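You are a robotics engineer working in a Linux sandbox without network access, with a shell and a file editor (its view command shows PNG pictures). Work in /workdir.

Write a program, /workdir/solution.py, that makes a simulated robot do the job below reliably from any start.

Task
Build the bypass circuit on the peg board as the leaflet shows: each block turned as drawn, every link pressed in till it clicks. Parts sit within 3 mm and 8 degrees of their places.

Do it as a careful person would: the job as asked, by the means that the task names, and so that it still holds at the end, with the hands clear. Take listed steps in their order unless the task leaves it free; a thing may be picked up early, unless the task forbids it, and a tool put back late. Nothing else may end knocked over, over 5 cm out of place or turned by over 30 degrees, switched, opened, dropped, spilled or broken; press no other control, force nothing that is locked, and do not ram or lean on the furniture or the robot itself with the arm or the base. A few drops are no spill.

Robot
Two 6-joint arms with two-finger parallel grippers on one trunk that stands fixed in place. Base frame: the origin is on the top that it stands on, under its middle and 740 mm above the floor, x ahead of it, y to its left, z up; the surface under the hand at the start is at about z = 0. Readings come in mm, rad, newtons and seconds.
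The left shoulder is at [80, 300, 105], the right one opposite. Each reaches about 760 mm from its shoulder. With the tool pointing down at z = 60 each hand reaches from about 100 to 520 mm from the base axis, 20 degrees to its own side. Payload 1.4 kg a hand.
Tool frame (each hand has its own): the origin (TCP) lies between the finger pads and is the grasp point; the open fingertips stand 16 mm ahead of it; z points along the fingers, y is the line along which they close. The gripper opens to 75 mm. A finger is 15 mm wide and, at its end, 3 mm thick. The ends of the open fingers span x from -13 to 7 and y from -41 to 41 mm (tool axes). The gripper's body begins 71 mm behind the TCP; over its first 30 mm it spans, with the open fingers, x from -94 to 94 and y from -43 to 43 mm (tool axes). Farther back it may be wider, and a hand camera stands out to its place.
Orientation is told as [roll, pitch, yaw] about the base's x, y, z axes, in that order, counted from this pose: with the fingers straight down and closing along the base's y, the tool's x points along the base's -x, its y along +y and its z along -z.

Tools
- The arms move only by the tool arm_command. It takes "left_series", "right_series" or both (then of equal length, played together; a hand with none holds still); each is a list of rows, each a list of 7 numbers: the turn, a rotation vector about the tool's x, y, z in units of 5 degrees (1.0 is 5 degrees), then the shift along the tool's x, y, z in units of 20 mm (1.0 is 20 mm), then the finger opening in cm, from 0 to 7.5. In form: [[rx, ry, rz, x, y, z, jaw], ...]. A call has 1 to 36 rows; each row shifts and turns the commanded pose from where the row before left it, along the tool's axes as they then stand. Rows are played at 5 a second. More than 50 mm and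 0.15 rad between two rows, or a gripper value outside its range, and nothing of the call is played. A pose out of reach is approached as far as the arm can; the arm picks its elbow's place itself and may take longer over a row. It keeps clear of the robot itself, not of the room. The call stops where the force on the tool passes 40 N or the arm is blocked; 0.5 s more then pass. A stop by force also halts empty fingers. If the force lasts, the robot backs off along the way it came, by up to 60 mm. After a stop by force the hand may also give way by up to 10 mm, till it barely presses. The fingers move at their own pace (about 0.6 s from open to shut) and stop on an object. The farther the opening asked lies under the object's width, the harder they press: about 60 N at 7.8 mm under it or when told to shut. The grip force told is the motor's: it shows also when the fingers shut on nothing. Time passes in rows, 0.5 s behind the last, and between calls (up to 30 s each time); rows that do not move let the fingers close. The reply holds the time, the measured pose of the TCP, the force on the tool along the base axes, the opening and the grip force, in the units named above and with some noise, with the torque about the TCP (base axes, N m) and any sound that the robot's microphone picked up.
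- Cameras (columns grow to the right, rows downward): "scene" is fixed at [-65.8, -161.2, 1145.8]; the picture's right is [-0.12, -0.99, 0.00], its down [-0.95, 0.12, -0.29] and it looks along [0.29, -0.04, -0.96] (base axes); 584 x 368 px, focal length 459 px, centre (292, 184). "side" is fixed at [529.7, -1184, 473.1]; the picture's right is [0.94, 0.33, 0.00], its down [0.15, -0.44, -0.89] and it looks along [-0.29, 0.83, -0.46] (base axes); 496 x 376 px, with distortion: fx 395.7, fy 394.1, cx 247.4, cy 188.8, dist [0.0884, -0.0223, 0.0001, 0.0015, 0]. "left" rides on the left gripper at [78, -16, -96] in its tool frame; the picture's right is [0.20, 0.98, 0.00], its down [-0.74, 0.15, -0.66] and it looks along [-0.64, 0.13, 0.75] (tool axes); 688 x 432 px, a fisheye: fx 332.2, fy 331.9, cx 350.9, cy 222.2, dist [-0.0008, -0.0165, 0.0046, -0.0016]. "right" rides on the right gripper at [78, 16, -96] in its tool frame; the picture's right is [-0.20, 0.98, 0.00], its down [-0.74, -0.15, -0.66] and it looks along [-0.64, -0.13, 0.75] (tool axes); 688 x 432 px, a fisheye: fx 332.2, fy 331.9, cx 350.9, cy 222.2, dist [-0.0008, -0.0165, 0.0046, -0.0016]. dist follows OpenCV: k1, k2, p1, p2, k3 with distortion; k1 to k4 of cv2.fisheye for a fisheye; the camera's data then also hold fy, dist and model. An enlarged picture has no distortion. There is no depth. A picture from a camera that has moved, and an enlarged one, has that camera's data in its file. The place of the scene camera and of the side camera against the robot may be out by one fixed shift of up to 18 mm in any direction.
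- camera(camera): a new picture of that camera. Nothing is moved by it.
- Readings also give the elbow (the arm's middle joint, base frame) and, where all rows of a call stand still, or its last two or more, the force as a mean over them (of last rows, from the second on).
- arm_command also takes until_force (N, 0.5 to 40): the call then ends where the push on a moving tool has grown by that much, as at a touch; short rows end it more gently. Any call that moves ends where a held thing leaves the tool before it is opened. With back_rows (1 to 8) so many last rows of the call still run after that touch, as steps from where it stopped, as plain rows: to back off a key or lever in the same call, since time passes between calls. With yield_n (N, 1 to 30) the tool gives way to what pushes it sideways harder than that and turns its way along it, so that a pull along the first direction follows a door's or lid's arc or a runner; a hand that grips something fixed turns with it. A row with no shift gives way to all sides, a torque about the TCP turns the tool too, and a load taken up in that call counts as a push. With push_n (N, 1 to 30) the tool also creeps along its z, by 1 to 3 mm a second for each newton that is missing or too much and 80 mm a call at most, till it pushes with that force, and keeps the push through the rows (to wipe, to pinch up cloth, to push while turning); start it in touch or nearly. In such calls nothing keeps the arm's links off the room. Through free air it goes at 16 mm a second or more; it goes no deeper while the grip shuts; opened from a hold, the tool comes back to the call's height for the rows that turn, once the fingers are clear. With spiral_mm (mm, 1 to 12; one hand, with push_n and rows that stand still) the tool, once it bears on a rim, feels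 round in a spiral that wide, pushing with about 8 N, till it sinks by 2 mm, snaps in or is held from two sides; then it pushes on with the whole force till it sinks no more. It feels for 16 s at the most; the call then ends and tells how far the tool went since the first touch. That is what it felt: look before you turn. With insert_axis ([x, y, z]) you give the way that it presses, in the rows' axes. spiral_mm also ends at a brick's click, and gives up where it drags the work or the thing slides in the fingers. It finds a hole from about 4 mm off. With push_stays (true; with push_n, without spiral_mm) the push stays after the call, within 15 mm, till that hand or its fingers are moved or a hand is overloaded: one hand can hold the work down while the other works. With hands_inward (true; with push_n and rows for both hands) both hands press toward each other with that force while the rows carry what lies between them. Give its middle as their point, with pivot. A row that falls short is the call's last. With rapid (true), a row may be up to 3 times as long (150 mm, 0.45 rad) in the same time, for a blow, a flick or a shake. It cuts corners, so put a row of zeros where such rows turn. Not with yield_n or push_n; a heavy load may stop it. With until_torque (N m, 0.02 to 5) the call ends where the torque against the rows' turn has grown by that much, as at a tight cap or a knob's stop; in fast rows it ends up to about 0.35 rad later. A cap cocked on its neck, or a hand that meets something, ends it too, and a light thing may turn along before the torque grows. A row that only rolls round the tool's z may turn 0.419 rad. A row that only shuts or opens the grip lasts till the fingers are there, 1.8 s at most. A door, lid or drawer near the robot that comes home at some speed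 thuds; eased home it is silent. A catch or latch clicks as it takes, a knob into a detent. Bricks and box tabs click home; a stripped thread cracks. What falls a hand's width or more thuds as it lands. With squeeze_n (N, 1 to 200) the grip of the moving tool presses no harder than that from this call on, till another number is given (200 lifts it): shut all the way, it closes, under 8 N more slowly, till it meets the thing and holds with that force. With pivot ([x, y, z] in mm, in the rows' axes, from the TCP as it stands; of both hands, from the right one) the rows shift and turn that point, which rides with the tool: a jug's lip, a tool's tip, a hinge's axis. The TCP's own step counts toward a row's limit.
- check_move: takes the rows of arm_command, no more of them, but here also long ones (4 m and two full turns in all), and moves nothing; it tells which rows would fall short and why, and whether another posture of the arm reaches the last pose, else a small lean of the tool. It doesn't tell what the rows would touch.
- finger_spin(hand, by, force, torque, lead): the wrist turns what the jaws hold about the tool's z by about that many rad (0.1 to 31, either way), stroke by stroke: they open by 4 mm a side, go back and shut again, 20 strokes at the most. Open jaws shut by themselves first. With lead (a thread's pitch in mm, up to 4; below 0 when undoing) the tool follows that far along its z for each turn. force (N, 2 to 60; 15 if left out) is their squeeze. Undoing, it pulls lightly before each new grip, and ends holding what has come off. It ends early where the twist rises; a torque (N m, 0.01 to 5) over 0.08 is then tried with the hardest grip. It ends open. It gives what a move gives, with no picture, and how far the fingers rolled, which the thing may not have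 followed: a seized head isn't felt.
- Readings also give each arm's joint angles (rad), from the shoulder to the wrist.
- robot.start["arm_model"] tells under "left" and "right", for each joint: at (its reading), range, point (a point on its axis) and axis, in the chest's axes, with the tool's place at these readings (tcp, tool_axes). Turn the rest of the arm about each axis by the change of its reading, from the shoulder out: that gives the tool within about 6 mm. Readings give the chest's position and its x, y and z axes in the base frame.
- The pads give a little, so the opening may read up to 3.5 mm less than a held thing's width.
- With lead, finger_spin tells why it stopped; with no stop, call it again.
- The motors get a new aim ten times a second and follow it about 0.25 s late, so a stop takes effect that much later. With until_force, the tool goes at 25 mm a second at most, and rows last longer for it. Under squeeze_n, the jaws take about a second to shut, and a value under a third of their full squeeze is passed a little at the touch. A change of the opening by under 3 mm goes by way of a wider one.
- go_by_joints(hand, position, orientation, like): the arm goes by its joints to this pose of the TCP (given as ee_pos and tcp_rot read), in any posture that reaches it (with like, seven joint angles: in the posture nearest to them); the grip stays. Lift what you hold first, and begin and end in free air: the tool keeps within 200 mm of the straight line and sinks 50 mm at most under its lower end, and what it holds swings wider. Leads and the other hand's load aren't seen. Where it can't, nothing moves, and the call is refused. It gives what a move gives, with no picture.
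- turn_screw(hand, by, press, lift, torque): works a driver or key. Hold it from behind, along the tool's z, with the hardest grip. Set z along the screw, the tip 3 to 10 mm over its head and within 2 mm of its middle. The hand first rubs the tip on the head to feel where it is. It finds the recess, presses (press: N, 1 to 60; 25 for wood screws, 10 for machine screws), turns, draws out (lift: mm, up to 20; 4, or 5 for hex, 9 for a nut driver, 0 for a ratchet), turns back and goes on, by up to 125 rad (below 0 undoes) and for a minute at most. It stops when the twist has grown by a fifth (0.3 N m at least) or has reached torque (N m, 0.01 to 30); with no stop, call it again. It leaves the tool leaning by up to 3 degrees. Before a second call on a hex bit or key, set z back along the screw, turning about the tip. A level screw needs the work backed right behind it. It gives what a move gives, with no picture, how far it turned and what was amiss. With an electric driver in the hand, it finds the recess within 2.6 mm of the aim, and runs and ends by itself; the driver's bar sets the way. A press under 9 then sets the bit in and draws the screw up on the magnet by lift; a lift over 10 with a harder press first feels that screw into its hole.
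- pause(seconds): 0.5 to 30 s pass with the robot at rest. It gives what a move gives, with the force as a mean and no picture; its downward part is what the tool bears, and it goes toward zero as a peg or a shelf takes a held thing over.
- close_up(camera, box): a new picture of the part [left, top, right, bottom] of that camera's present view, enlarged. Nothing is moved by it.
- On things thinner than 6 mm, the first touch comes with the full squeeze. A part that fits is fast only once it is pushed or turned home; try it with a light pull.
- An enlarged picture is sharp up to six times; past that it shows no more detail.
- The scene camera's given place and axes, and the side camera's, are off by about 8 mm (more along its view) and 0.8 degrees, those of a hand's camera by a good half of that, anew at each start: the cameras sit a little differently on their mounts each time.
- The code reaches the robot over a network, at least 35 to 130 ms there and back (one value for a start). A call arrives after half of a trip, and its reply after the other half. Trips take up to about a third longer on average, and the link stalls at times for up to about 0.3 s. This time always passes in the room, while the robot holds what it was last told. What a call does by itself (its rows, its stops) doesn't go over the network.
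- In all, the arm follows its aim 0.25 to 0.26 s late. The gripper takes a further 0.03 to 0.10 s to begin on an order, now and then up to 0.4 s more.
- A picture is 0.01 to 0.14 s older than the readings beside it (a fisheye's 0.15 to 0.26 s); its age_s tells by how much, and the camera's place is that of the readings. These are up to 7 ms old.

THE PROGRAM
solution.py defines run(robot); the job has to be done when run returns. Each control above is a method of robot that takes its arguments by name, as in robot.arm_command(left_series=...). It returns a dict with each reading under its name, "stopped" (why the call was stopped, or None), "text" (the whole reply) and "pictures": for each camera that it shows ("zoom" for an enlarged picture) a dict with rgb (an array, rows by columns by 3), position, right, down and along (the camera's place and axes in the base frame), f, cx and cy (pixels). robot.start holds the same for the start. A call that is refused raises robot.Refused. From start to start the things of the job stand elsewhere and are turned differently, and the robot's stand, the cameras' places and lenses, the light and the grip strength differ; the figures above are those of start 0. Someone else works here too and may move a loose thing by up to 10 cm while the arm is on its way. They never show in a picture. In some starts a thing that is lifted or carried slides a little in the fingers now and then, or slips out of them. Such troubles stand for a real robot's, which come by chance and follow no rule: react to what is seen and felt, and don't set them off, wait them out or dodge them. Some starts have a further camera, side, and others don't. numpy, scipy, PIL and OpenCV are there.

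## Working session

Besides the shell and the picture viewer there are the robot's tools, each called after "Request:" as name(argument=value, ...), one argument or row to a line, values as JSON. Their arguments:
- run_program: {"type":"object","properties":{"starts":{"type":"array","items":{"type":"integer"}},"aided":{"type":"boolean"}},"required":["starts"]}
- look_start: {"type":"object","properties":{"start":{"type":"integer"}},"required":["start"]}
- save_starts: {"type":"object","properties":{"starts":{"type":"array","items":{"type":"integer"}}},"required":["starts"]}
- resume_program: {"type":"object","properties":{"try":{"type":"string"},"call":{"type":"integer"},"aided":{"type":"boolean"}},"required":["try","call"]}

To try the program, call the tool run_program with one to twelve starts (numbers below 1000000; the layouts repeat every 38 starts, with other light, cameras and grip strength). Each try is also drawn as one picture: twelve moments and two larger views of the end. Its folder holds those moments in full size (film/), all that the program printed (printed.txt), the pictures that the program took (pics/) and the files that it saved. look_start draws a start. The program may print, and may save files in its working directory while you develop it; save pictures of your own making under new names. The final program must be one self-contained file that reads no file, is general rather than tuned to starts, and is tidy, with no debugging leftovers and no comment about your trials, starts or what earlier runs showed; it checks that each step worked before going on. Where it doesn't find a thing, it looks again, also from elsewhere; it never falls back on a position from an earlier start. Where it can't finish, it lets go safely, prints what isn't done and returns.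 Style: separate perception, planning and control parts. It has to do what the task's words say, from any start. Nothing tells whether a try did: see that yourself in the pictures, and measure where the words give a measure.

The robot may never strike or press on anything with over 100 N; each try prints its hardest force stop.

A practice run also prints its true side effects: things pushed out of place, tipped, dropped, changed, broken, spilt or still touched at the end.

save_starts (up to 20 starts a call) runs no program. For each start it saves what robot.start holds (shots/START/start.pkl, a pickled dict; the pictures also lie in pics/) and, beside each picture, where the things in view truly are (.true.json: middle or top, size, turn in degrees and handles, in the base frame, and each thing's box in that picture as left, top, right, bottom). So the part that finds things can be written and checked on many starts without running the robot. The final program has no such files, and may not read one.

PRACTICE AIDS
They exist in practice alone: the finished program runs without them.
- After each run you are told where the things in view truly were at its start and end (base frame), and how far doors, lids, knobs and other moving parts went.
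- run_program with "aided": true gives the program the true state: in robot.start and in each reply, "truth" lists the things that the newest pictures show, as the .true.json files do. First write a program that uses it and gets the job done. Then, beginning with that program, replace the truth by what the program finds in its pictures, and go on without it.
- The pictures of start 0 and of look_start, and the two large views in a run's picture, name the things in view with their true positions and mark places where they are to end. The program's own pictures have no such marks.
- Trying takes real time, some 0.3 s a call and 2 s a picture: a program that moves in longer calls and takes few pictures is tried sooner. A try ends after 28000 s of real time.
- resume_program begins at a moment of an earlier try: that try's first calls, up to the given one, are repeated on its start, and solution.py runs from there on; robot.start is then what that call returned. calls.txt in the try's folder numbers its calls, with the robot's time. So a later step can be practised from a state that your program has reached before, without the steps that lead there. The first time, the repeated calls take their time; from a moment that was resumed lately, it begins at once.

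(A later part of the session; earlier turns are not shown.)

View /workdir/dev/m1.png

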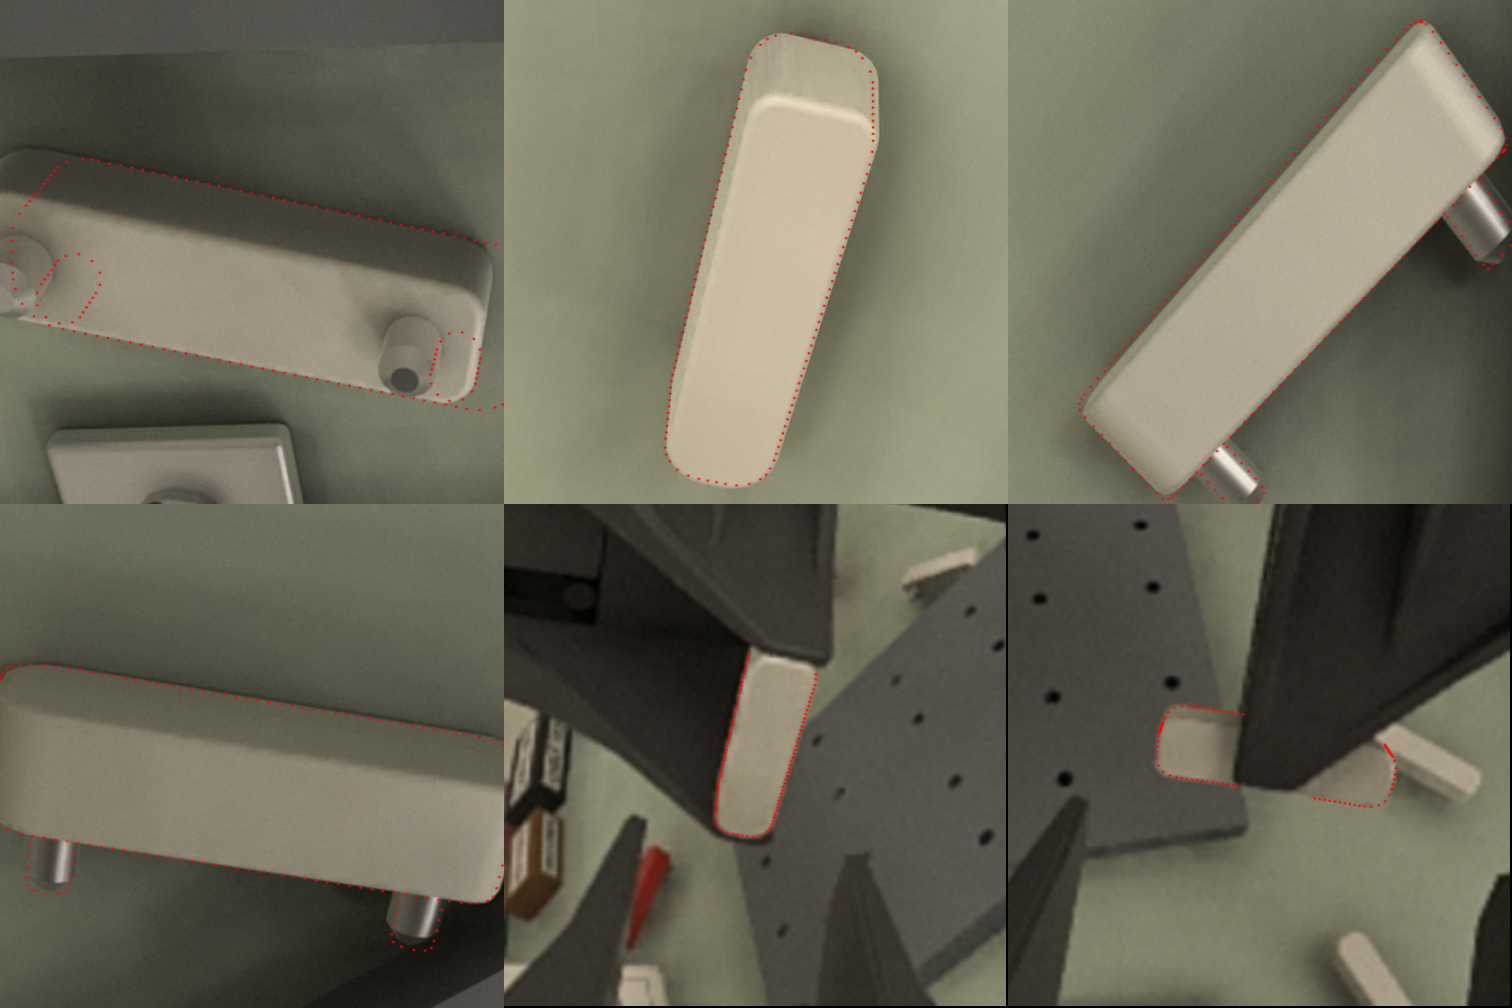

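```bash
cd /workdir; ls; ls src dev; wc -l src/*
```

```text
dev
pics
runs
shots
solution.py
src
start0
dev:
__pycache__
boardfit.pkl
boardfit2.pkl
build.py
dims.py
env.py
errm.py
exp1.py
exp2.py
expbase.py
fing0.py
fing1.py
fitboard.py
kin.py
lib0.py
m1.png
m2.png
mont.py
ortho0.py
refit.py
sag.py
showlog.py
t.py

src:
00_head.py
10_shapes.py
12_parts.py
20_vision.py
30_arm.py
40_room.py
45_grasps.py
60_control.py
   92 src/00_head.py
   91 src/10_shapes.py
  156 src/12_parts.py
  188 src/20_vision.py
  125 src/30_arm.py
  152 src/40_room.py
   71 src/45_grasps.py
   93 src/60_control.py
  968 total
```

```bash
cd /workdir; cat src/00_head.py src/10_shapes.py src/12_parts.py
```

```text
"""Build the bypass circuit on the peg board.

Lengths are in mm and angles in rad.  Poses are 4 x 4 matrices.
"""
import itertools
from dataclasses import dataclass

import cv2
import numpy as np
from scipy.spatial import ConvexHull
from scipy.spatial.transform import Rotation


# ======================================================================
# Geometry
# ======================================================================

DEG = np.pi / 180


def turn(vector):
    return Rotation.from_rotvec(vector).as_matrix()


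def turn_vector(matrix):
    return Rotation.from_matrix(matrix).as_rotvec()


def rot_x(angle):
    c, s = np.cos(angle), np.sin(angle)
    return np.array([[1, 0, 0], [0, c, -s], [0, s, c]])


def rot_y(angle):
    c, s = np.cos(angle), np.sin(angle)
    return np.array([[c, 0, s], [0, 1, 0], [-s, 0, c]])


def rot_z(angle):
    c, s = np.cos(angle), np.sin(angle)
    return np.array([[c, -s, 0], [s, c, 0], [0, 0, 1]])


def pose(rotation=np.eye(3), position=(0, 0, 0)):
    result = np.eye(4)
    result[:3, :3] = rotation
    result[:3, 3] = position
    return result


def shift(x, y, z):
    return pose(position=(x, y, z))


def flat_pose(x, y, yaw, z=0.0):
    return pose(rot_z(yaw), (x, y, z))


def inverse(frame):
    return pose(frame[:3, :3].T, -frame[:3, :3].T @ frame[:3, 3])


def apply(frame, points):
    return np.asarray(points) @ frame[:3, :3].T + frame[:3, 3]


def twist_pose(twist):
    """The pose of a twist: a rotation vector followed by a shift."""
    return pose(turn(twist[:3]), twist[3:])


def pose_twist(frame):
    return np.concatenate([turn_vector(frame[:3, :3]), frame[:3, 3]])


def yaw_of(frame):
    return np.arctan2(frame[1, 0], frame[0, 0])


def wrap(angle, period=2 * np.pi):
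    return (angle + period / 2) % period - period / 2


def unit(vectors):
    return vectors / (np.linalg.norm(vectors, axis=-1, keepdims=True) + 1e-12)


def spread(tilt, yaw, sideways, height):
    """Standard deviations of a twist, from degrees and mm."""
    return np.array([tilt * DEG, tilt * DEG, yaw * DEG, sideways, sideways, height])


# ======================================================================
# Shapes
# ======================================================================

class Solid:
    """A convex body: its bounding planes and points along its edges."""

    def __init__(self, corners, spacing=1.5, creases=True):
        self.corners = corners = np.asarray(corners, float)
        hull = ConvexHull(corners)
        self.planes = np.unique(hull.equations.round(5), axis=0)
        self.centre = (corners.min(0) + corners.max(0)) / 2
        self.radius = np.linalg.norm(corners - self.centre, axis=1).max()
        rows = []
        for face, others in enumerate(hull.neighbors):
            for k, other in enumerate(others):
                normals = hull.equations[[face, other], :3]
                if other < face or normals[0] @ normals[1] > 0.9999:
                    continue
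                a, b = corners[np.delete(hull.simplices[face], k)]
                count = max(1, int(np.linalg.norm(b - a) / spacing))
                for s in (np.arange(count) + 0.5) / count:
                    rows.append([a + s * (b - a), unit(b - a), *normals])
        self.points, self.tangents, self.normal_a, self.normal_b = np.transpose(rows, (1, 0, 2))
        self.hull_points = np.vstack([corners, self.points])
        self.sharp = creases & (np.sum(self.normal_a * self.normal_b, 1) < 0.8)

    def outline(self, eye):
        """Which edge points show from the eye: the silhouette and the sharp creases."""
        sight = eye - self.points
        a = np.sum(sight * self.normal_a, 1) > 0
        b = np.sum(sight * self.normal_b, 1) > 0
        return (a != b) | (a & b & self.sharp)

    def hides(self, points, eye, margin=0.0):
        """Which points this body, grown by the margin, hides from the eye."""
        start = points @ self.planes[:, :3].T + self.planes[:, 3] - margin
        end = self.planes[:, :3] @ eye + self.planes[:, 3] - margin
        crossing = start / (start - end + 1e-12)
        enter = np.where(start > 0, np.where(end > 0, 2.0, crossing), 0.0).max(1)
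        leave = np.where((start <= 0) & (end > 0), crossing, 1.0).min(1)
        return enter < leave

    def distance(self, points):
        """Signed distance of points from the body (a lower bound near its edges)."""
        return (points @ self.planes[:, :3].T + self.planes[:, 3]).max(-1)


def box(low, high, **options):
    return Solid(list(itertools.product(*zip(low, high))), **options)


def rounded_box(length, width, bottom, top, corner, fillet, **options):
    """A box with rounded upright edges and filleted top and bottom edges."""
    points = []
    for lift in np.radians([0, 45, 90]):
        inset, rise = fillet * (1 - np.cos(lift)), fillet * (1 - np.sin(lift))
        for angle, sx, sy in itertools.product(np.radians([0, 22.5, 45, 67.5, 90]), (-1, 1), (-1, 1)):
            x = sx * (length / 2 - corner + (corner - inset) * np.cos(angle))
            y = sy * (width / 2 - corner + (corner - inset) * np.sin(angle))
            points += [(x, y, bottom + rise), (x, y, top - rise)]
    return Solid(np.unique(np.round(points, 6), axis=0), creases=False, **options)


class Shape:
    """A rigid thing as a camera sees it: convex bodies and, on top, a printed pattern."""

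    def __init__(self, solids, marks=None, covers=None, one_sided=True):
        self.solids = solids
        self.marks = marks
        self.one_sided = one_sided
        self.covers = solids if covers is None else covers

    def outline(self, eye):
        """Visible edge points, their tangents and their polarity (1: brighter to the left)."""
        points, tangents, signs = [], [], []
        for solid in self.solids:
            shown = solid.outline(eye)
            for other in self.solids:
                if other is not solid and shown.any():
                    shown[shown] = ~other.hides(solid.points[shown], eye, -0.05)
            points.append(solid.points[shown])
            tangents.append(solid.tangents[shown])
            signs.append(np.zeros(shown.sum()))
        if self.marks is not None and (not self.one_sided or unit(eye - self.marks[0].mean(0))[2] > 0.15):
            points.append(self.marks[0])
            tangents.append(self.marks[1])
            signs.append(np.ones(len(self.marks[0])))
        return np.concatenate(points), np.concatenate(tangents), np.concatenate(signs)


# ======================================================================
# The kit, the leaflet's plan and the gripper
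# ======================================================================

BLOCK_WIDTH, BLOCK_HEIGHT, PORT = 40.0, 18.0, 13.0
LINK_WIDTH, PIN_LENGTH, PIN_RADIUS = 12.0, 6.0, 2.0
BOARD_SIZE = np.array([204.0, 244.0, 12.0])
RACK_SIZE = np.array([216.0, 168.0, 10.0])
PEG_WIDTH, PEG_HEIGHT, PEG_CHAMFER = 18.0, 7.0, 1.6
PRINT_SCALE = 10


def block_print(ports, discs=(), strips=(), width=3.6):
    """The bright print on a block's top, as a picture with x to the right and y down."""
    def pixels(points):
        return np.round((np.array(points, float) + BLOCK_WIDTH / 2) * PRINT_SCALE - 0.5).astype(np.int32)

    image = np.zeros((int(BLOCK_WIDTH * PRINT_SCALE),) * 2, np.uint8)
    for a, b, *own_width in strips:
        a, b = np.array(a, float), np.array(b, float)
        across = unit(b - a)[::-1] * [1, -1] * (own_width[0] if own_width else width) / 2
        cv2.fillConvexPoly(image, pixels([a - across, a + across, b + across, b - across]), 255)
    rings = [(port, 5.15, 255) for port in ports] + [(port, 3.35, 0) for port in ports]
    for centre, radius, value in [(*disc, 255) for disc in discs] + rings:
        cv2.circle(image, tuple(map(int, pixels(centre))), round(radius * PRINT_SCALE), value, -1)
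    return image


def print_outline(image):
    """Points and tangents round the print, with the bright side to their left."""
    points, tangents = [], []
    for contour in cv2.findContours(image, cv2.RETR_LIST, cv2.CHAIN_APPROX_NONE)[0]:
        line = (contour[::-1, 0] + 0.5) / PRINT_SCALE - BLOCK_WIDTH / 2
        points.append(line[::PRINT_SCALE])
        tangents.append(unit(np.roll(line, -5, 0) - np.roll(line, 5, 0))[::PRINT_SCALE])
    return (np.insert(np.concatenate(points), 2, BLOCK_HEIGHT, 1), np.insert(np.concatenate(tangents), 2, 0, 1))


@dataclass(eq=False)
class Kind:
    """A kind of part.  Its frame stands on the table under the upright part's middle."""
    name: str
    shape: Shape
    colour: tuple             # of its body, as a share of the table's red, green and blue
    size: np.ndarray
    period: float             # the turn about z after which it looks the same
    print: np.ndarray = None

    def __post_init__(self):
        self.bounds = box(self.size * [-0.5, -0.5, 0], self.size * [0.5, 0.5, 1], spacing=6.0)

    @property
    def is_link(self):
        return self.print is None

    @property
    def centre(self):
        """The middle of its body."""
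        return np.array([0, 0, (self.size[2] + self.is_link * PIN_LENGTH) / 2])


def block_kind(name, colour, period, image):
    body = rounded_box(BLOCK_WIDTH, BLOCK_WIDTH, 0, BLOCK_HEIGHT, 0.6, 0.5)
    size = np.array([BLOCK_WIDTH, BLOCK_WIDTH, BLOCK_HEIGHT])
    return Kind(name, Shape([body], print_outline(image), [box(size * [-0.5, -0.5, 0], size * [0.5, 0.5, 1])]),
                colour, size, period, image)


def link_kind(name, colour, pitch):
    span = pitch - 2 * PORT
    size = np.array([span + LINK_WIDTH, LINK_WIDTH, PIN_LENGTH + LINK_WIDTH])
    body = rounded_box(size[0], LINK_WIDTH, PIN_LENGTH, size[2], 4.0, 0.8, spacing=1.0)
    ring = PIN_RADIUS * np.exp(1j * np.arange(10) * np.pi / 5)
    pins = [Solid([(x + p.real, p.imag, z) for p in ring for z in (0, PIN_LENGTH)], spacing=1.0, creases=False)
            for x in (-span / 2, span / 2)]
    cover = box([-size[0] / 2, -LINK_WIDTH / 2, PIN_LENGTH], [size[0] / 2, LINK_WIDTH / 2, size[2]])
    return Kind(name, Shape([body, *pins], covers=[cover]), colour, size, np.pi)


EAST, NORTH, WEST, SOUTH, MIDDLE = (PORT, 0), (0, PORT), (-PORT, 0), (0, -PORT), (0, 0)
WELL_PRINT = block_print([EAST], [((-7.2, 0), 9.2)], [(MIDDLE, EAST)])
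COIL_STRIPS = [(WEST, (-3.9, 0)), ((-5, 0), (-5, 15.4)), ((-5, 14.3), (0, 14.3)), ((0, 15.4), (0, -15.4)),
               ((0, -14.3), (5, -14.3)), ((5, -15.4), (5, 0)), ((3.9, 0), EAST)]

INLET = block_kind("inlet block", (0.30, 0.52, 1.05), 2 * np.pi, WELL_PRINT)
OUTLET = block_kind("outlet block", (0.60, 0.33, 0.88), 2 * np.pi, WELL_PRINT)
TEE = block_kind("tee block", (1.25, 0.95, 0.25), 2 * np.pi,
                 block_print([EAST, NORTH, SOUTH], strips=[(MIDDLE, EAST), (NORTH, SOUTH)]))
ELBOW = block_kind("elbow block", (1.30, 0.62, 0.27), 2 * np.pi,
                   block_print([EAST, NORTH], strips=[(MIDDLE, EAST), (MIDDLE, NORTH)]))
COIL = block_kind("coil block", (0.38, 0.76, 0.48), np.pi, block_print([EAST, WEST], strips=COIL_STRIPS, width=2.2))
SENSOR = block_kind("sensor block", (0.35, 0.32, 0.34), np.pi,
                    block_print([EAST, WEST], strips=[(WEST, EAST), ((0, -14.4), (0, 14.4), 10.4)]))
WHITE_LINK = link_kind("short link", (1.28, 1.16, 1.20), 60)
RED_LINK = link_kind("long link", (1.05, 0.28, 0.30), 72)
KINDS = [INLET, OUTLET, TEE, ELBOW, COIL, SENSOR, WHITE_LINK, RED_LINK]


@dataclass(eq=False)
class Slot:
    """Where the leaflet puts a part.  The board's x points away from the robot, its y to the left."""
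    step: int
    kind: Kind
    x: float
    y: float
    degrees: float

    @property
    def pose(self):
        height = BOARD_SIZE[2] + self.kind.is_link * (BLOCK_HEIGHT - PIN_LENGTH)
        return flat_pose(self.x, self.y, self.degrees * DEG, height)

    def __str__(self):
        return f"{self.kind.name} at ({self.x}, {self.y}) on the board"


SLOTS = [
    Slot(2, INLET, 0, 90, -90), Slot(2, TEE, 0, 30, 90), Slot(2, OUTLET, 0, -30, -90), Slot(2, TEE, 0, -90, 90),
    Slot(3, ELBOW, 72, 30, 180), Slot(3, COIL, 72, -30, 90), Slot(3, ELBOW, 72, -90, 90),
    Slot(3, ELBOW, -72, 30, -90), Slot(3, SENSOR, -72, -30, 90), Slot(3, ELBOW, -72, -90, 0),
    *[Slot(4, RED_LINK, x, y, 0) for x in (36, -36) for y in (30, -90)],
    *[Slot(4, WHITE_LINK, x, y, 90) for x, y in ((0, 60), (0, -60), (72, 0), (72, -60), (-72, 0), (-72, -60))],
]

PLATE = Shape([rounded_box(BOARD_SIZE[0], BOARD_SIZE[1], 0, BOARD_SIZE[2], 2.0, 1.5, spacing=3.0)])
PEG = Shape([Solid([(sx * half, sy * half, z) for sx in (-1, 1) for sy in (-1, 1) for half, z in (
    (PEG_WIDTH / 2, 0), (PEG_WIDTH / 2, PEG_HEIGHT - PEG_CHAMFER), (PEG_WIDTH / 2 - PEG_CHAMFER, PEG_HEIGHT))])])

# A finger in the tool's frame, with y counted outward from half the opening.
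FINGER_SECTIONS = [  # z, least x, most x, least y, most y
    (16, -7, 6, -0.2, 2.8), (-11, -30, 6.2, 0.9, 7.6), (-46, -66, 6.2, 2.2, 22.5), (-62, -66, 6.2, 2.2, 26)]
FINGER_EDGES = np.array([
    [(5.73, -0.24, 15.61), (6.0, 2.69, 16.37)], [(6.0, 2.69, 16.37), (6.05, 7.58, -11.0)],
    [(6.05, 7.58, -11.0), (6.21, 22.12, -46.15)], [(-50.33, 2.15, -34.0), (-6.88, -0.32, 14.52)]])
FINGER_PIECES = {side: [Solid([(x, side * y, z) for z, *limits in pair for x in limits[:2] for y in limits[2:]])
                        for pair in zip(FINGER_SECTIONS, FINGER_SECTIONS[1:])] for side in (-1, 1)}
PALM = box((-96, -66, -101), (8, 66, -52))
FINGERTIP, PAD_MIDDLE = 16.0, -1.0


def finger_silhouette(opening):
    """The outline that the open fingers show to their camera."""
    points, tangents = [], []
    for side, (a, b) in itertools.product((-1, 1), FINGER_EDGES):
        for share in np.linspace(0.1, 0.9, 2 + int(np.linalg.norm(b - a) / 2)):
            points.append((a + share * (b - a) + [0, opening / 2, 0]) * [1, side, 1])
            tangents.append(unit(b - a) * [side, 1, side])
    return Shape([], (np.array(points), np.array(tangents)), one_sided=False)


def gripper_blockers(tool, opening, margin=1.0):
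    """The gripper as it hides things from a camera."""
    return [(PALM, tool, margin)] + [(piece, tool @ shift(0, side * opening / 2, 0), margin)
                                     for side, pieces in FINGER_PIECES.items() for piece in pieces]
```

```bash
cd /workdir; cat src/20_vision.py src/30_arm.py
```

```text
# ======================================================================
# Perception: pictures and the fitting of shapes to their edges
# ======================================================================

class Picture:
    """A camera picture with its lens model."""

    def __init__(self, data):
        self.rgb = data["rgb"]
        self.height, self.width = self.rgb.shape[:2]
        self.focal = np.array([data["f"], data.get("fy", data["f"])])
        self.centre = np.array([data["cx"], data["cy"]]) - 0.5
        self.fisheye = data["dist"] if data.get("model") == "fisheye" else None
        u, _, vt = np.linalg.svd(np.stack([data["right"], data["down"], data["along"]], 1))
        self.told = pose(u @ vt, data["position"])
        self.smooth = cv2.GaussianBlur(self.rgb.astype(np.float32), (0, 0), 0.7)

    def project(self, points):
        """Pixels of points given in the camera's frame."""
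        if self.fisheye is None:
            return points[..., :2] / np.maximum(points[..., 2:], 1e-3) * self.focal + self.centre
        radius = np.linalg.norm(points[..., :2], axis=-1, keepdims=True) + 1e-9
        angle = np.minimum(np.arctan2(radius, points[..., 2:]), 1.5)
        bent = angle * np.polyval([*self.fisheye[::-1], 1.0], angle * angle)
        return points[..., :2] * bent / radius * self.focal + self.centre

    def contains(self, pixels, border=3):
        inside = np.all((pixels > border) & (pixels < [self.width - 1 - border, self.height - 1 - border]), -1)
        if self.fisheye is not None:
            inside &= np.linalg.norm((pixels - self.centre) / self.focal, axis=-1) < 1.0
        return inside

    def sample(self, pixels):
        grid = pixels.astype(np.float32)
        return cv2.remap(self.smooth, grid[..., 0], grid[..., 1], cv2.INTER_LINEAR, borderMode=cv2.BORDER_REPLICATE)

    def edge_offsets(self, pixels, normals, signs, reach, keep=4):
        """The strongest edges across each pixel: offsets along the normal, and strengths."""
        steps = np.arange(-reach - 2, reach + 3)
        line = pixels[:, None] + steps[:, None] * normals[:, None]
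        along = normals[:, None, ::-1] * [1, -1]
        profile = sum(self.sample(line + s * along) for s in (-1.5, 0, 1.5)) / 3
        slope = (profile[:, 2:] - profile[:, :-2]) / 2
        bright = slope.mean(-1)
        tint = np.linalg.norm(slope - bright[..., None], axis=-1)
        strength = np.where(signs[:, None] == 0, np.hypot(bright, 1.5 * tint), np.maximum(bright * signs[:, None], 0))
        left, middle, right = strength[:, :-2], strength[:, 1:-1], strength[:, 2:]
        peaks = np.where((middle > left) & (middle >= right), middle, 0)
        offsets = steps[2:-2] + 0.5 * (left - right) / np.minimum(left - 2 * middle + right, -1e-6)
        best = np.argsort(-peaks, 1)[:, :keep]
        return np.take_along_axis(offsets, best, 1), np.take_along_axis(peaks, best, 1)

    def edge_maps(self, blur):
        """Edge evidence for eight directions of the normal, spread over `blur` pixels."""
        gx = cv2.Sobel(self.smooth, cv2.CV_32F, 1, 0) / 8
        gy = cv2.Sobel(self.smooth, cv2.CV_32F, 0, 1) / 8
        maps = []
        for angle in np.arange(8) * np.pi / 8:
            across = np.linalg.norm(gx * np.float32(np.cos(angle)) + gy * np.float32(np.sin(angle)), axis=-1)
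            along = np.linalg.norm(gy * np.float32(np.cos(angle)) - gx * np.float32(np.sin(angle)), axis=-1)
            evidence = cv2.GaussianBlur(across - 1.5 * along, (0, 0), 1.0)
            evidence = np.clip(evidence / 5, 0, 1)
            evidence = cv2.dilate(evidence, np.ones((2 * int(blur / 2) + 1,) * 2, np.uint8))
            maps.append(cv2.GaussianBlur(evidence, (0, 0), blur / 2))
        return np.array(maps)


@dataclass
class Fit:
    pose: np.ndarray          # of the fitted group, in the frame of the views
    information: np.ndarray   # 6 x 6, on a twist in the group's own frame
    support: float            # share of the visible outline that lies on an edge
    count: int                # number of visible outline points


def visible_outline(members, blockers, group, camera):
    """Outline of the members (shape, pose in the group) in the group's frame.

    The blockers (solid, pose, margin) stand in the same frame as the group and the camera.
    """
    eye = (inverse(group) @ camera)[:3, 3]
    covers = [(solid, inverse(frame) @ group, margin, None) for solid, frame, margin in blockers]
    found = []
    for index, (shape, frame) in enumerate(members):
        points, tangents, signs = shape.outline(apply(inverse(frame), eye))
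        found.append((apply(frame, points), tangents @ frame[:3, :3].T, signs, np.full(len(signs), index)))
        if len(members) > 1:
            covers += [(solid, inverse(frame), -0.05, index) for solid in shape.covers]
    points, tangents, signs, owners = map(np.concatenate, zip(*found))
    shown = np.ones(len(points), bool)
    rays = unit(points - eye)
    for solid, into, margin, owner in covers:
        offset = apply(inverse(into), solid.centre) - eye
        near = shown & (owners != owner) & (offset @ offset - (rays @ offset) ** 2 < (solid.radius + 2 * abs(margin)) ** 2)
        if near.any():
            shown[near] = ~solid.hides(apply(into, points[near]), apply(into, eye), margin)
    return points[shown], tangents[shown], signs[shown]


def image_normals(picture, seen, points, tangents):
    """Pixels of outline points and the unit normals to the left of their tangents."""
    pixels = picture.project(apply(seen, points))
    along = unit(picture.project(apply(seen, points + 0.05 * tangents)) - pixels)
    return pixels, along[..., ::-1] * [1, -1]


def fit_pose(members, views, guess, deviation, blockers=(), reaches=(3.0, 1.5, 0.8), start=None):
    """Fit a rigid group of shapes to the edges in views (picture, camera pose).

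    The guess with its deviation (of a twist in the group's frame) is the prior.
    Edges are sought within each of the reaches (mm) in turn.
    """
    prior = np.diag(1 / np.square(deviation))
    group = guess if start is None else start
    for reach in reaches:
        rows, offsets, strengths, scales = [], [], [], []
        for picture, camera in views:
            points, tangents, signs = visible_outline(members, blockers, group, camera)
            seen = inverse(camera) @ group
            pixels, normals = image_normals(picture, seen, points, tangents)
            inside = picture.contains(pixels)
            if inside.sum() < 4:
                continue
            points, pixels, normals, signs = points[inside], pixels[inside], normals[inside], signs[inside]
            motion = np.stack([np.sum((picture.project(apply(seen, points + 0.01 * axis)) - pixels) * normals, 1) / 0.01
                               for axis in np.eye(3)], 1)
            scale = np.linalg.norm(motion, axis=1)
            window = np.maximum(reach * scale, 2.0)
            offset, strength = picture.edge_offsets(pixels, normals, signs, int(np.ceil(window.max())))
            rows.append(np.hstack([np.cross(points, motion), motion]))
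            offsets.append(offset)
            strengths.append(np.where(np.abs(offset) <= window[:, None], strength, 0))
            scales.append(scale)
        if not rows:
            return Fit(guess, np.zeros((6, 6)), 0.0, 0)
        rows, offsets, strengths, scales = map(np.concatenate, (rows, offsets, strengths, scales))
        trust = np.clip((strengths - 1.2) / 5, 0, 1) * np.sqrt(strengths / (strengths.max(1, keepdims=True) + 1e-6))
        noise = np.hypot(0.45, 0.1 * scales)
        away = pose_twist(inverse(guess) @ group)
        step = np.zeros(6)
        for narrowing in (0.6, 0.45, 0.33, 0.25, 0.2, 0.2):
            width = np.hypot(noise, narrowing * reach * scales)
            errors = offsets - (rows @ step)[:, None]
            weights = trust * np.exp(-0.5 * (errors / width[:, None]) ** 2)
            chosen = np.arange(len(rows)), weights.argmax(1)
            weight = weights[chosen] / (6 * width ** 2)
            information = rows.T @ (rows * weight[:, None])
            step = np.linalg.solve(information + prior, rows.T @ (weight * offsets[chosen]) - prior @ away)
        group = group @ twist_pose(step)
    on_edge = (np.abs(errors) < 2 * width[:, None]) & (strengths > 2.0)
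    return Fit(group, information, float(on_edge.any(1).mean()), len(rows))


def search_poses(members, view, guess, twists, blur, blockers=(), best=4, most=250):
    """The best distinct poses among the guess moved by each of the twists."""
    picture, camera = view
    points, tangents, _ = visible_outline(members, blockers, guess, camera)
    seen = inverse(camera) @ guess
    inside = np.flatnonzero(picture.contains(picture.project(apply(seen, points))))
    if len(inside) < 10:
        return [guess]
    picked = inside[np.linspace(0, len(inside) - 1, min(most, len(inside))).astype(int)]
    points, tangents = points[picked], tangents[picked]
    maps = picture.edge_maps(blur)
    scores, probes = [], []
    for chunk in np.array_split(twists, len(twists) // 1000 + 1):
        turns = turn(chunk[:, :3]).transpose(0, 2, 1)
        pixels, normals = image_normals(picture, seen, points @ turns + chunk[:, None, 3:], tangents @ turns)
        bins = np.round(np.arctan2(normals[..., 1], normals[..., 0]) * 8 / np.pi).astype(int) % 8
        cells = np.clip(np.round(pixels), 0, [picture.width - 1, picture.height - 1]).astype(int)
        scores.append(np.where(picture.contains(pixels), maps[bins, cells[..., 1], cells[..., 0]], 0.15).mean(1))
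        probes.append(pixels[:, ::max(1, len(points) // 8)])
    scores, probes = np.concatenate(scores), np.concatenate(probes)
    found = []
    for _ in range(best):
        top = scores.argmax()
        found.append(guess @ twist_pose(twists[top]))
        scores[np.linalg.norm(probes - probes[top], axis=-1).max(1) < 2 * blur] = -1
    return found


def twist_grid(*axes):
    """All twists on a grid; each axis is 0 or (half range, step)."""
    values = [[0.0] if not axis else np.arange(-int(axis[0] / axis[1]), int(axis[0] / axis[1]) + 1) * axis[1]
              for axis in axes]
    return np.stack(np.meshgrid(*values, indexing="ij"), -1).reshape(-1, 6)


# ======================================================================
# The arms' kinematics and calibration
# ======================================================================

SIDES = {"left": 1, "right": -1}
DOWN = np.diag([-1.0, 1.0, -1.0])
SHOULDER_OFFSET, UPPER_ARM, FOREARM, WRIST_LINK = 20.0, 264.0, (245.0, 60.0), 74.0
TCP_FROM_WRIST = np.array([-44.0, 0.0, -166.3])
BACKLASH = np.array([0.11, 0.06, 0.02, 0.04, 0.10, 0.08]) * DEG


def arm_base(side):
    return np.array([60.0, 300.0 * side, 105.0])


def joint_limits(side):
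    """Of the turn, shoulder, elbow, wrist pitch, wrist swing and roll."""
    turn_range = (-3.0, 2.55) if side > 0 else (-2.55, 3.0)
    return np.array([turn_range, (-1.53, 2.05), (0.3, 3.05), (-1.535, 1.535), (-1.535, 1.535), (-2.055, 2.055)]).T


def joint_frames(side, joints):
    """The frames behind each joint and, last, the tool's."""
    steps = [pose(rot_z(joints[0]), arm_base(side)),
             pose(rot_y(joints[1]), (SHOULDER_OFFSET, 0, 0)),
             pose(rot_y(joints[2] - np.pi / 2), (0, 0, UPPER_ARM)),
             pose(rot_y(joints[3] - np.pi / 2), (FOREARM[0], 0, FOREARM[1])),
             pose(rot_x(joints[4]), (0, 0, -WRIST_LINK)),
             pose(rot_z(joints[5])),
             pose(DOWN, TCP_FROM_WRIST)]
    return list(itertools.accumulate(steps, np.matmul))


def forward(side, joints):
    return joint_frames(side, joints)[-1]


def solve_joints(side, tool):
    """The joint angles for a pose of the tool, or None if it is too far."""
    hand = tool[:3, :3] @ DOWN
    wrist = tool[:3, 3] - hand @ TCP_FROM_WRIST - arm_base(side)
    heading = np.arctan2(wrist[1], wrist[0])
    local = rot_z(-heading) @ hand
    pitch = np.arctan2(local[0, 2], local[2, 2])
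    ahead = np.hypot(wrist[0], wrist[1]) - SHOULDER_OFFSET + WRIST_LINK * np.sin(pitch)
    up = wrist[2] + WRIST_LINK * np.cos(pitch)
    forearm = np.hypot(*FOREARM)
    cosine = (ahead ** 2 + up ** 2 - UPPER_ARM ** 2 - forearm ** 2) / (2 * UPPER_ARM * forearm)
    if abs(cosine) > 1:
        return None
    bend = np.arccos(cosine)
    shoulder = np.arctan2(ahead, up) - np.arctan2(forearm * np.sin(bend), UPPER_ARM + forearm * np.cos(bend))
    elbow = bend + np.arctan2(FOREARM[1], FOREARM[0])
    return np.array([heading, shoulder, elbow, wrap(pitch + np.pi - shoulder - elbow),
                     np.arcsin(np.clip(-local[1, 2], -1, 1)), np.arctan2(local[1, 0], local[1, 1])])


def nominal_mount(side):
    """The hand camera's pose in the tool's frame, as designed."""
    along = unit(np.array([-0.643, 0.133 * side, 0.754]))
    right = unit(np.cross([0, 0, -1], along))
    return pose(np.stack([right, np.cross(along, right), along], 1), (78.2, -16.2 * side, -96.4))


class Calibration:
    """A Kalman filter for the board's place, and each arm's joint errors and camera mount."""

    def __init__(self):
        self.state = np.zeros(27)
        arm = [1.0 * DEG, 1.0 * DEG, 1.5 * DEG, 2.0 * DEG, 2.0 * DEG, 2.0 * DEG, *spread(0.35, 0.35, 3.5, 3.5)]
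        self.covariance = np.diag(np.square([30, 30, 3 * DEG, *arm, *arm]))

    def _arm(self, side, state):
        state = self.state if state is None else state
        return state[3:15] if side > 0 else state[15:]

    def board(self, state=None):
        return flat_pose(*(self.state if state is None else state)[:3])

    def offsets(self, side, state=None):
        return self._arm(side, state)[:6]

    def mount(self, side, state=None):
        return nominal_mount(side) @ twist_pose(self._arm(side, state)[6:])

    def camera(self, side, joints, state=None):
        return forward(side, joints + self.offsets(side, state)) @ self.mount(side, state)

    def _jacobian(self, function):
        value = function(self.state)
        return value, np.stack([(function(self.state + 1e-4 * axis) - value) / 1e-4 for axis in np.eye(27)], 1)

    def _update(self, mismatch, noise):
        """Drive mismatch(state) toward zero, unless it is far beyond belief."""
        value, jacobian = self._jacobian(mismatch)
        weight = np.linalg.inv(jacobian @ self.covariance @ jacobian.T + noise)
        if value @ weight @ value > 50:
            return False
        gain = self.covariance @ jacobian.T @ weight
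        self.state = self.state - gain @ value
        self.covariance = self.covariance - gain @ jacobian @ self.covariance
        return True

    def see_fingers(self, side, seen, covariance):
        """`seen` is the tool's pose in its own camera."""
        return self._update(lambda state: pose_twist(self.mount(side, state) @ seen), covariance)

    def see_board(self, side, joints, seen, covariance):
        def mismatch(state):
            return pose_twist(inverse(self.board(state)) @ self.camera(side, joints, state) @ seen)
        return self._update(mismatch, covariance + np.diag(spread(0.2, 0.2, 0.7, 0.6) ** 2))

    def see_height(self, side, joints, point, height, deviation):
        """A point in the camera's frame is known to lie at this height."""
        def mismatch(state):
            return apply(self.camera(side, joints, state), point)[2:] - height
        return self._update(mismatch, np.eye(1) * deviation ** 2)

    def doubt(self, side, joints, frame):
        """How far a frame may seem shifted to this camera: deviations of a twist in that frame."""
        seen = inverse(self.camera(side, joints)) @ frame
        _, jacobian = self._jacobian(lambda state: pose_twist(inverse(frame) @ self.camera(side, joints, state) @ seen))
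        return np.sqrt(np.diag(jacobian @ self.covariance @ jacobian.T))
```

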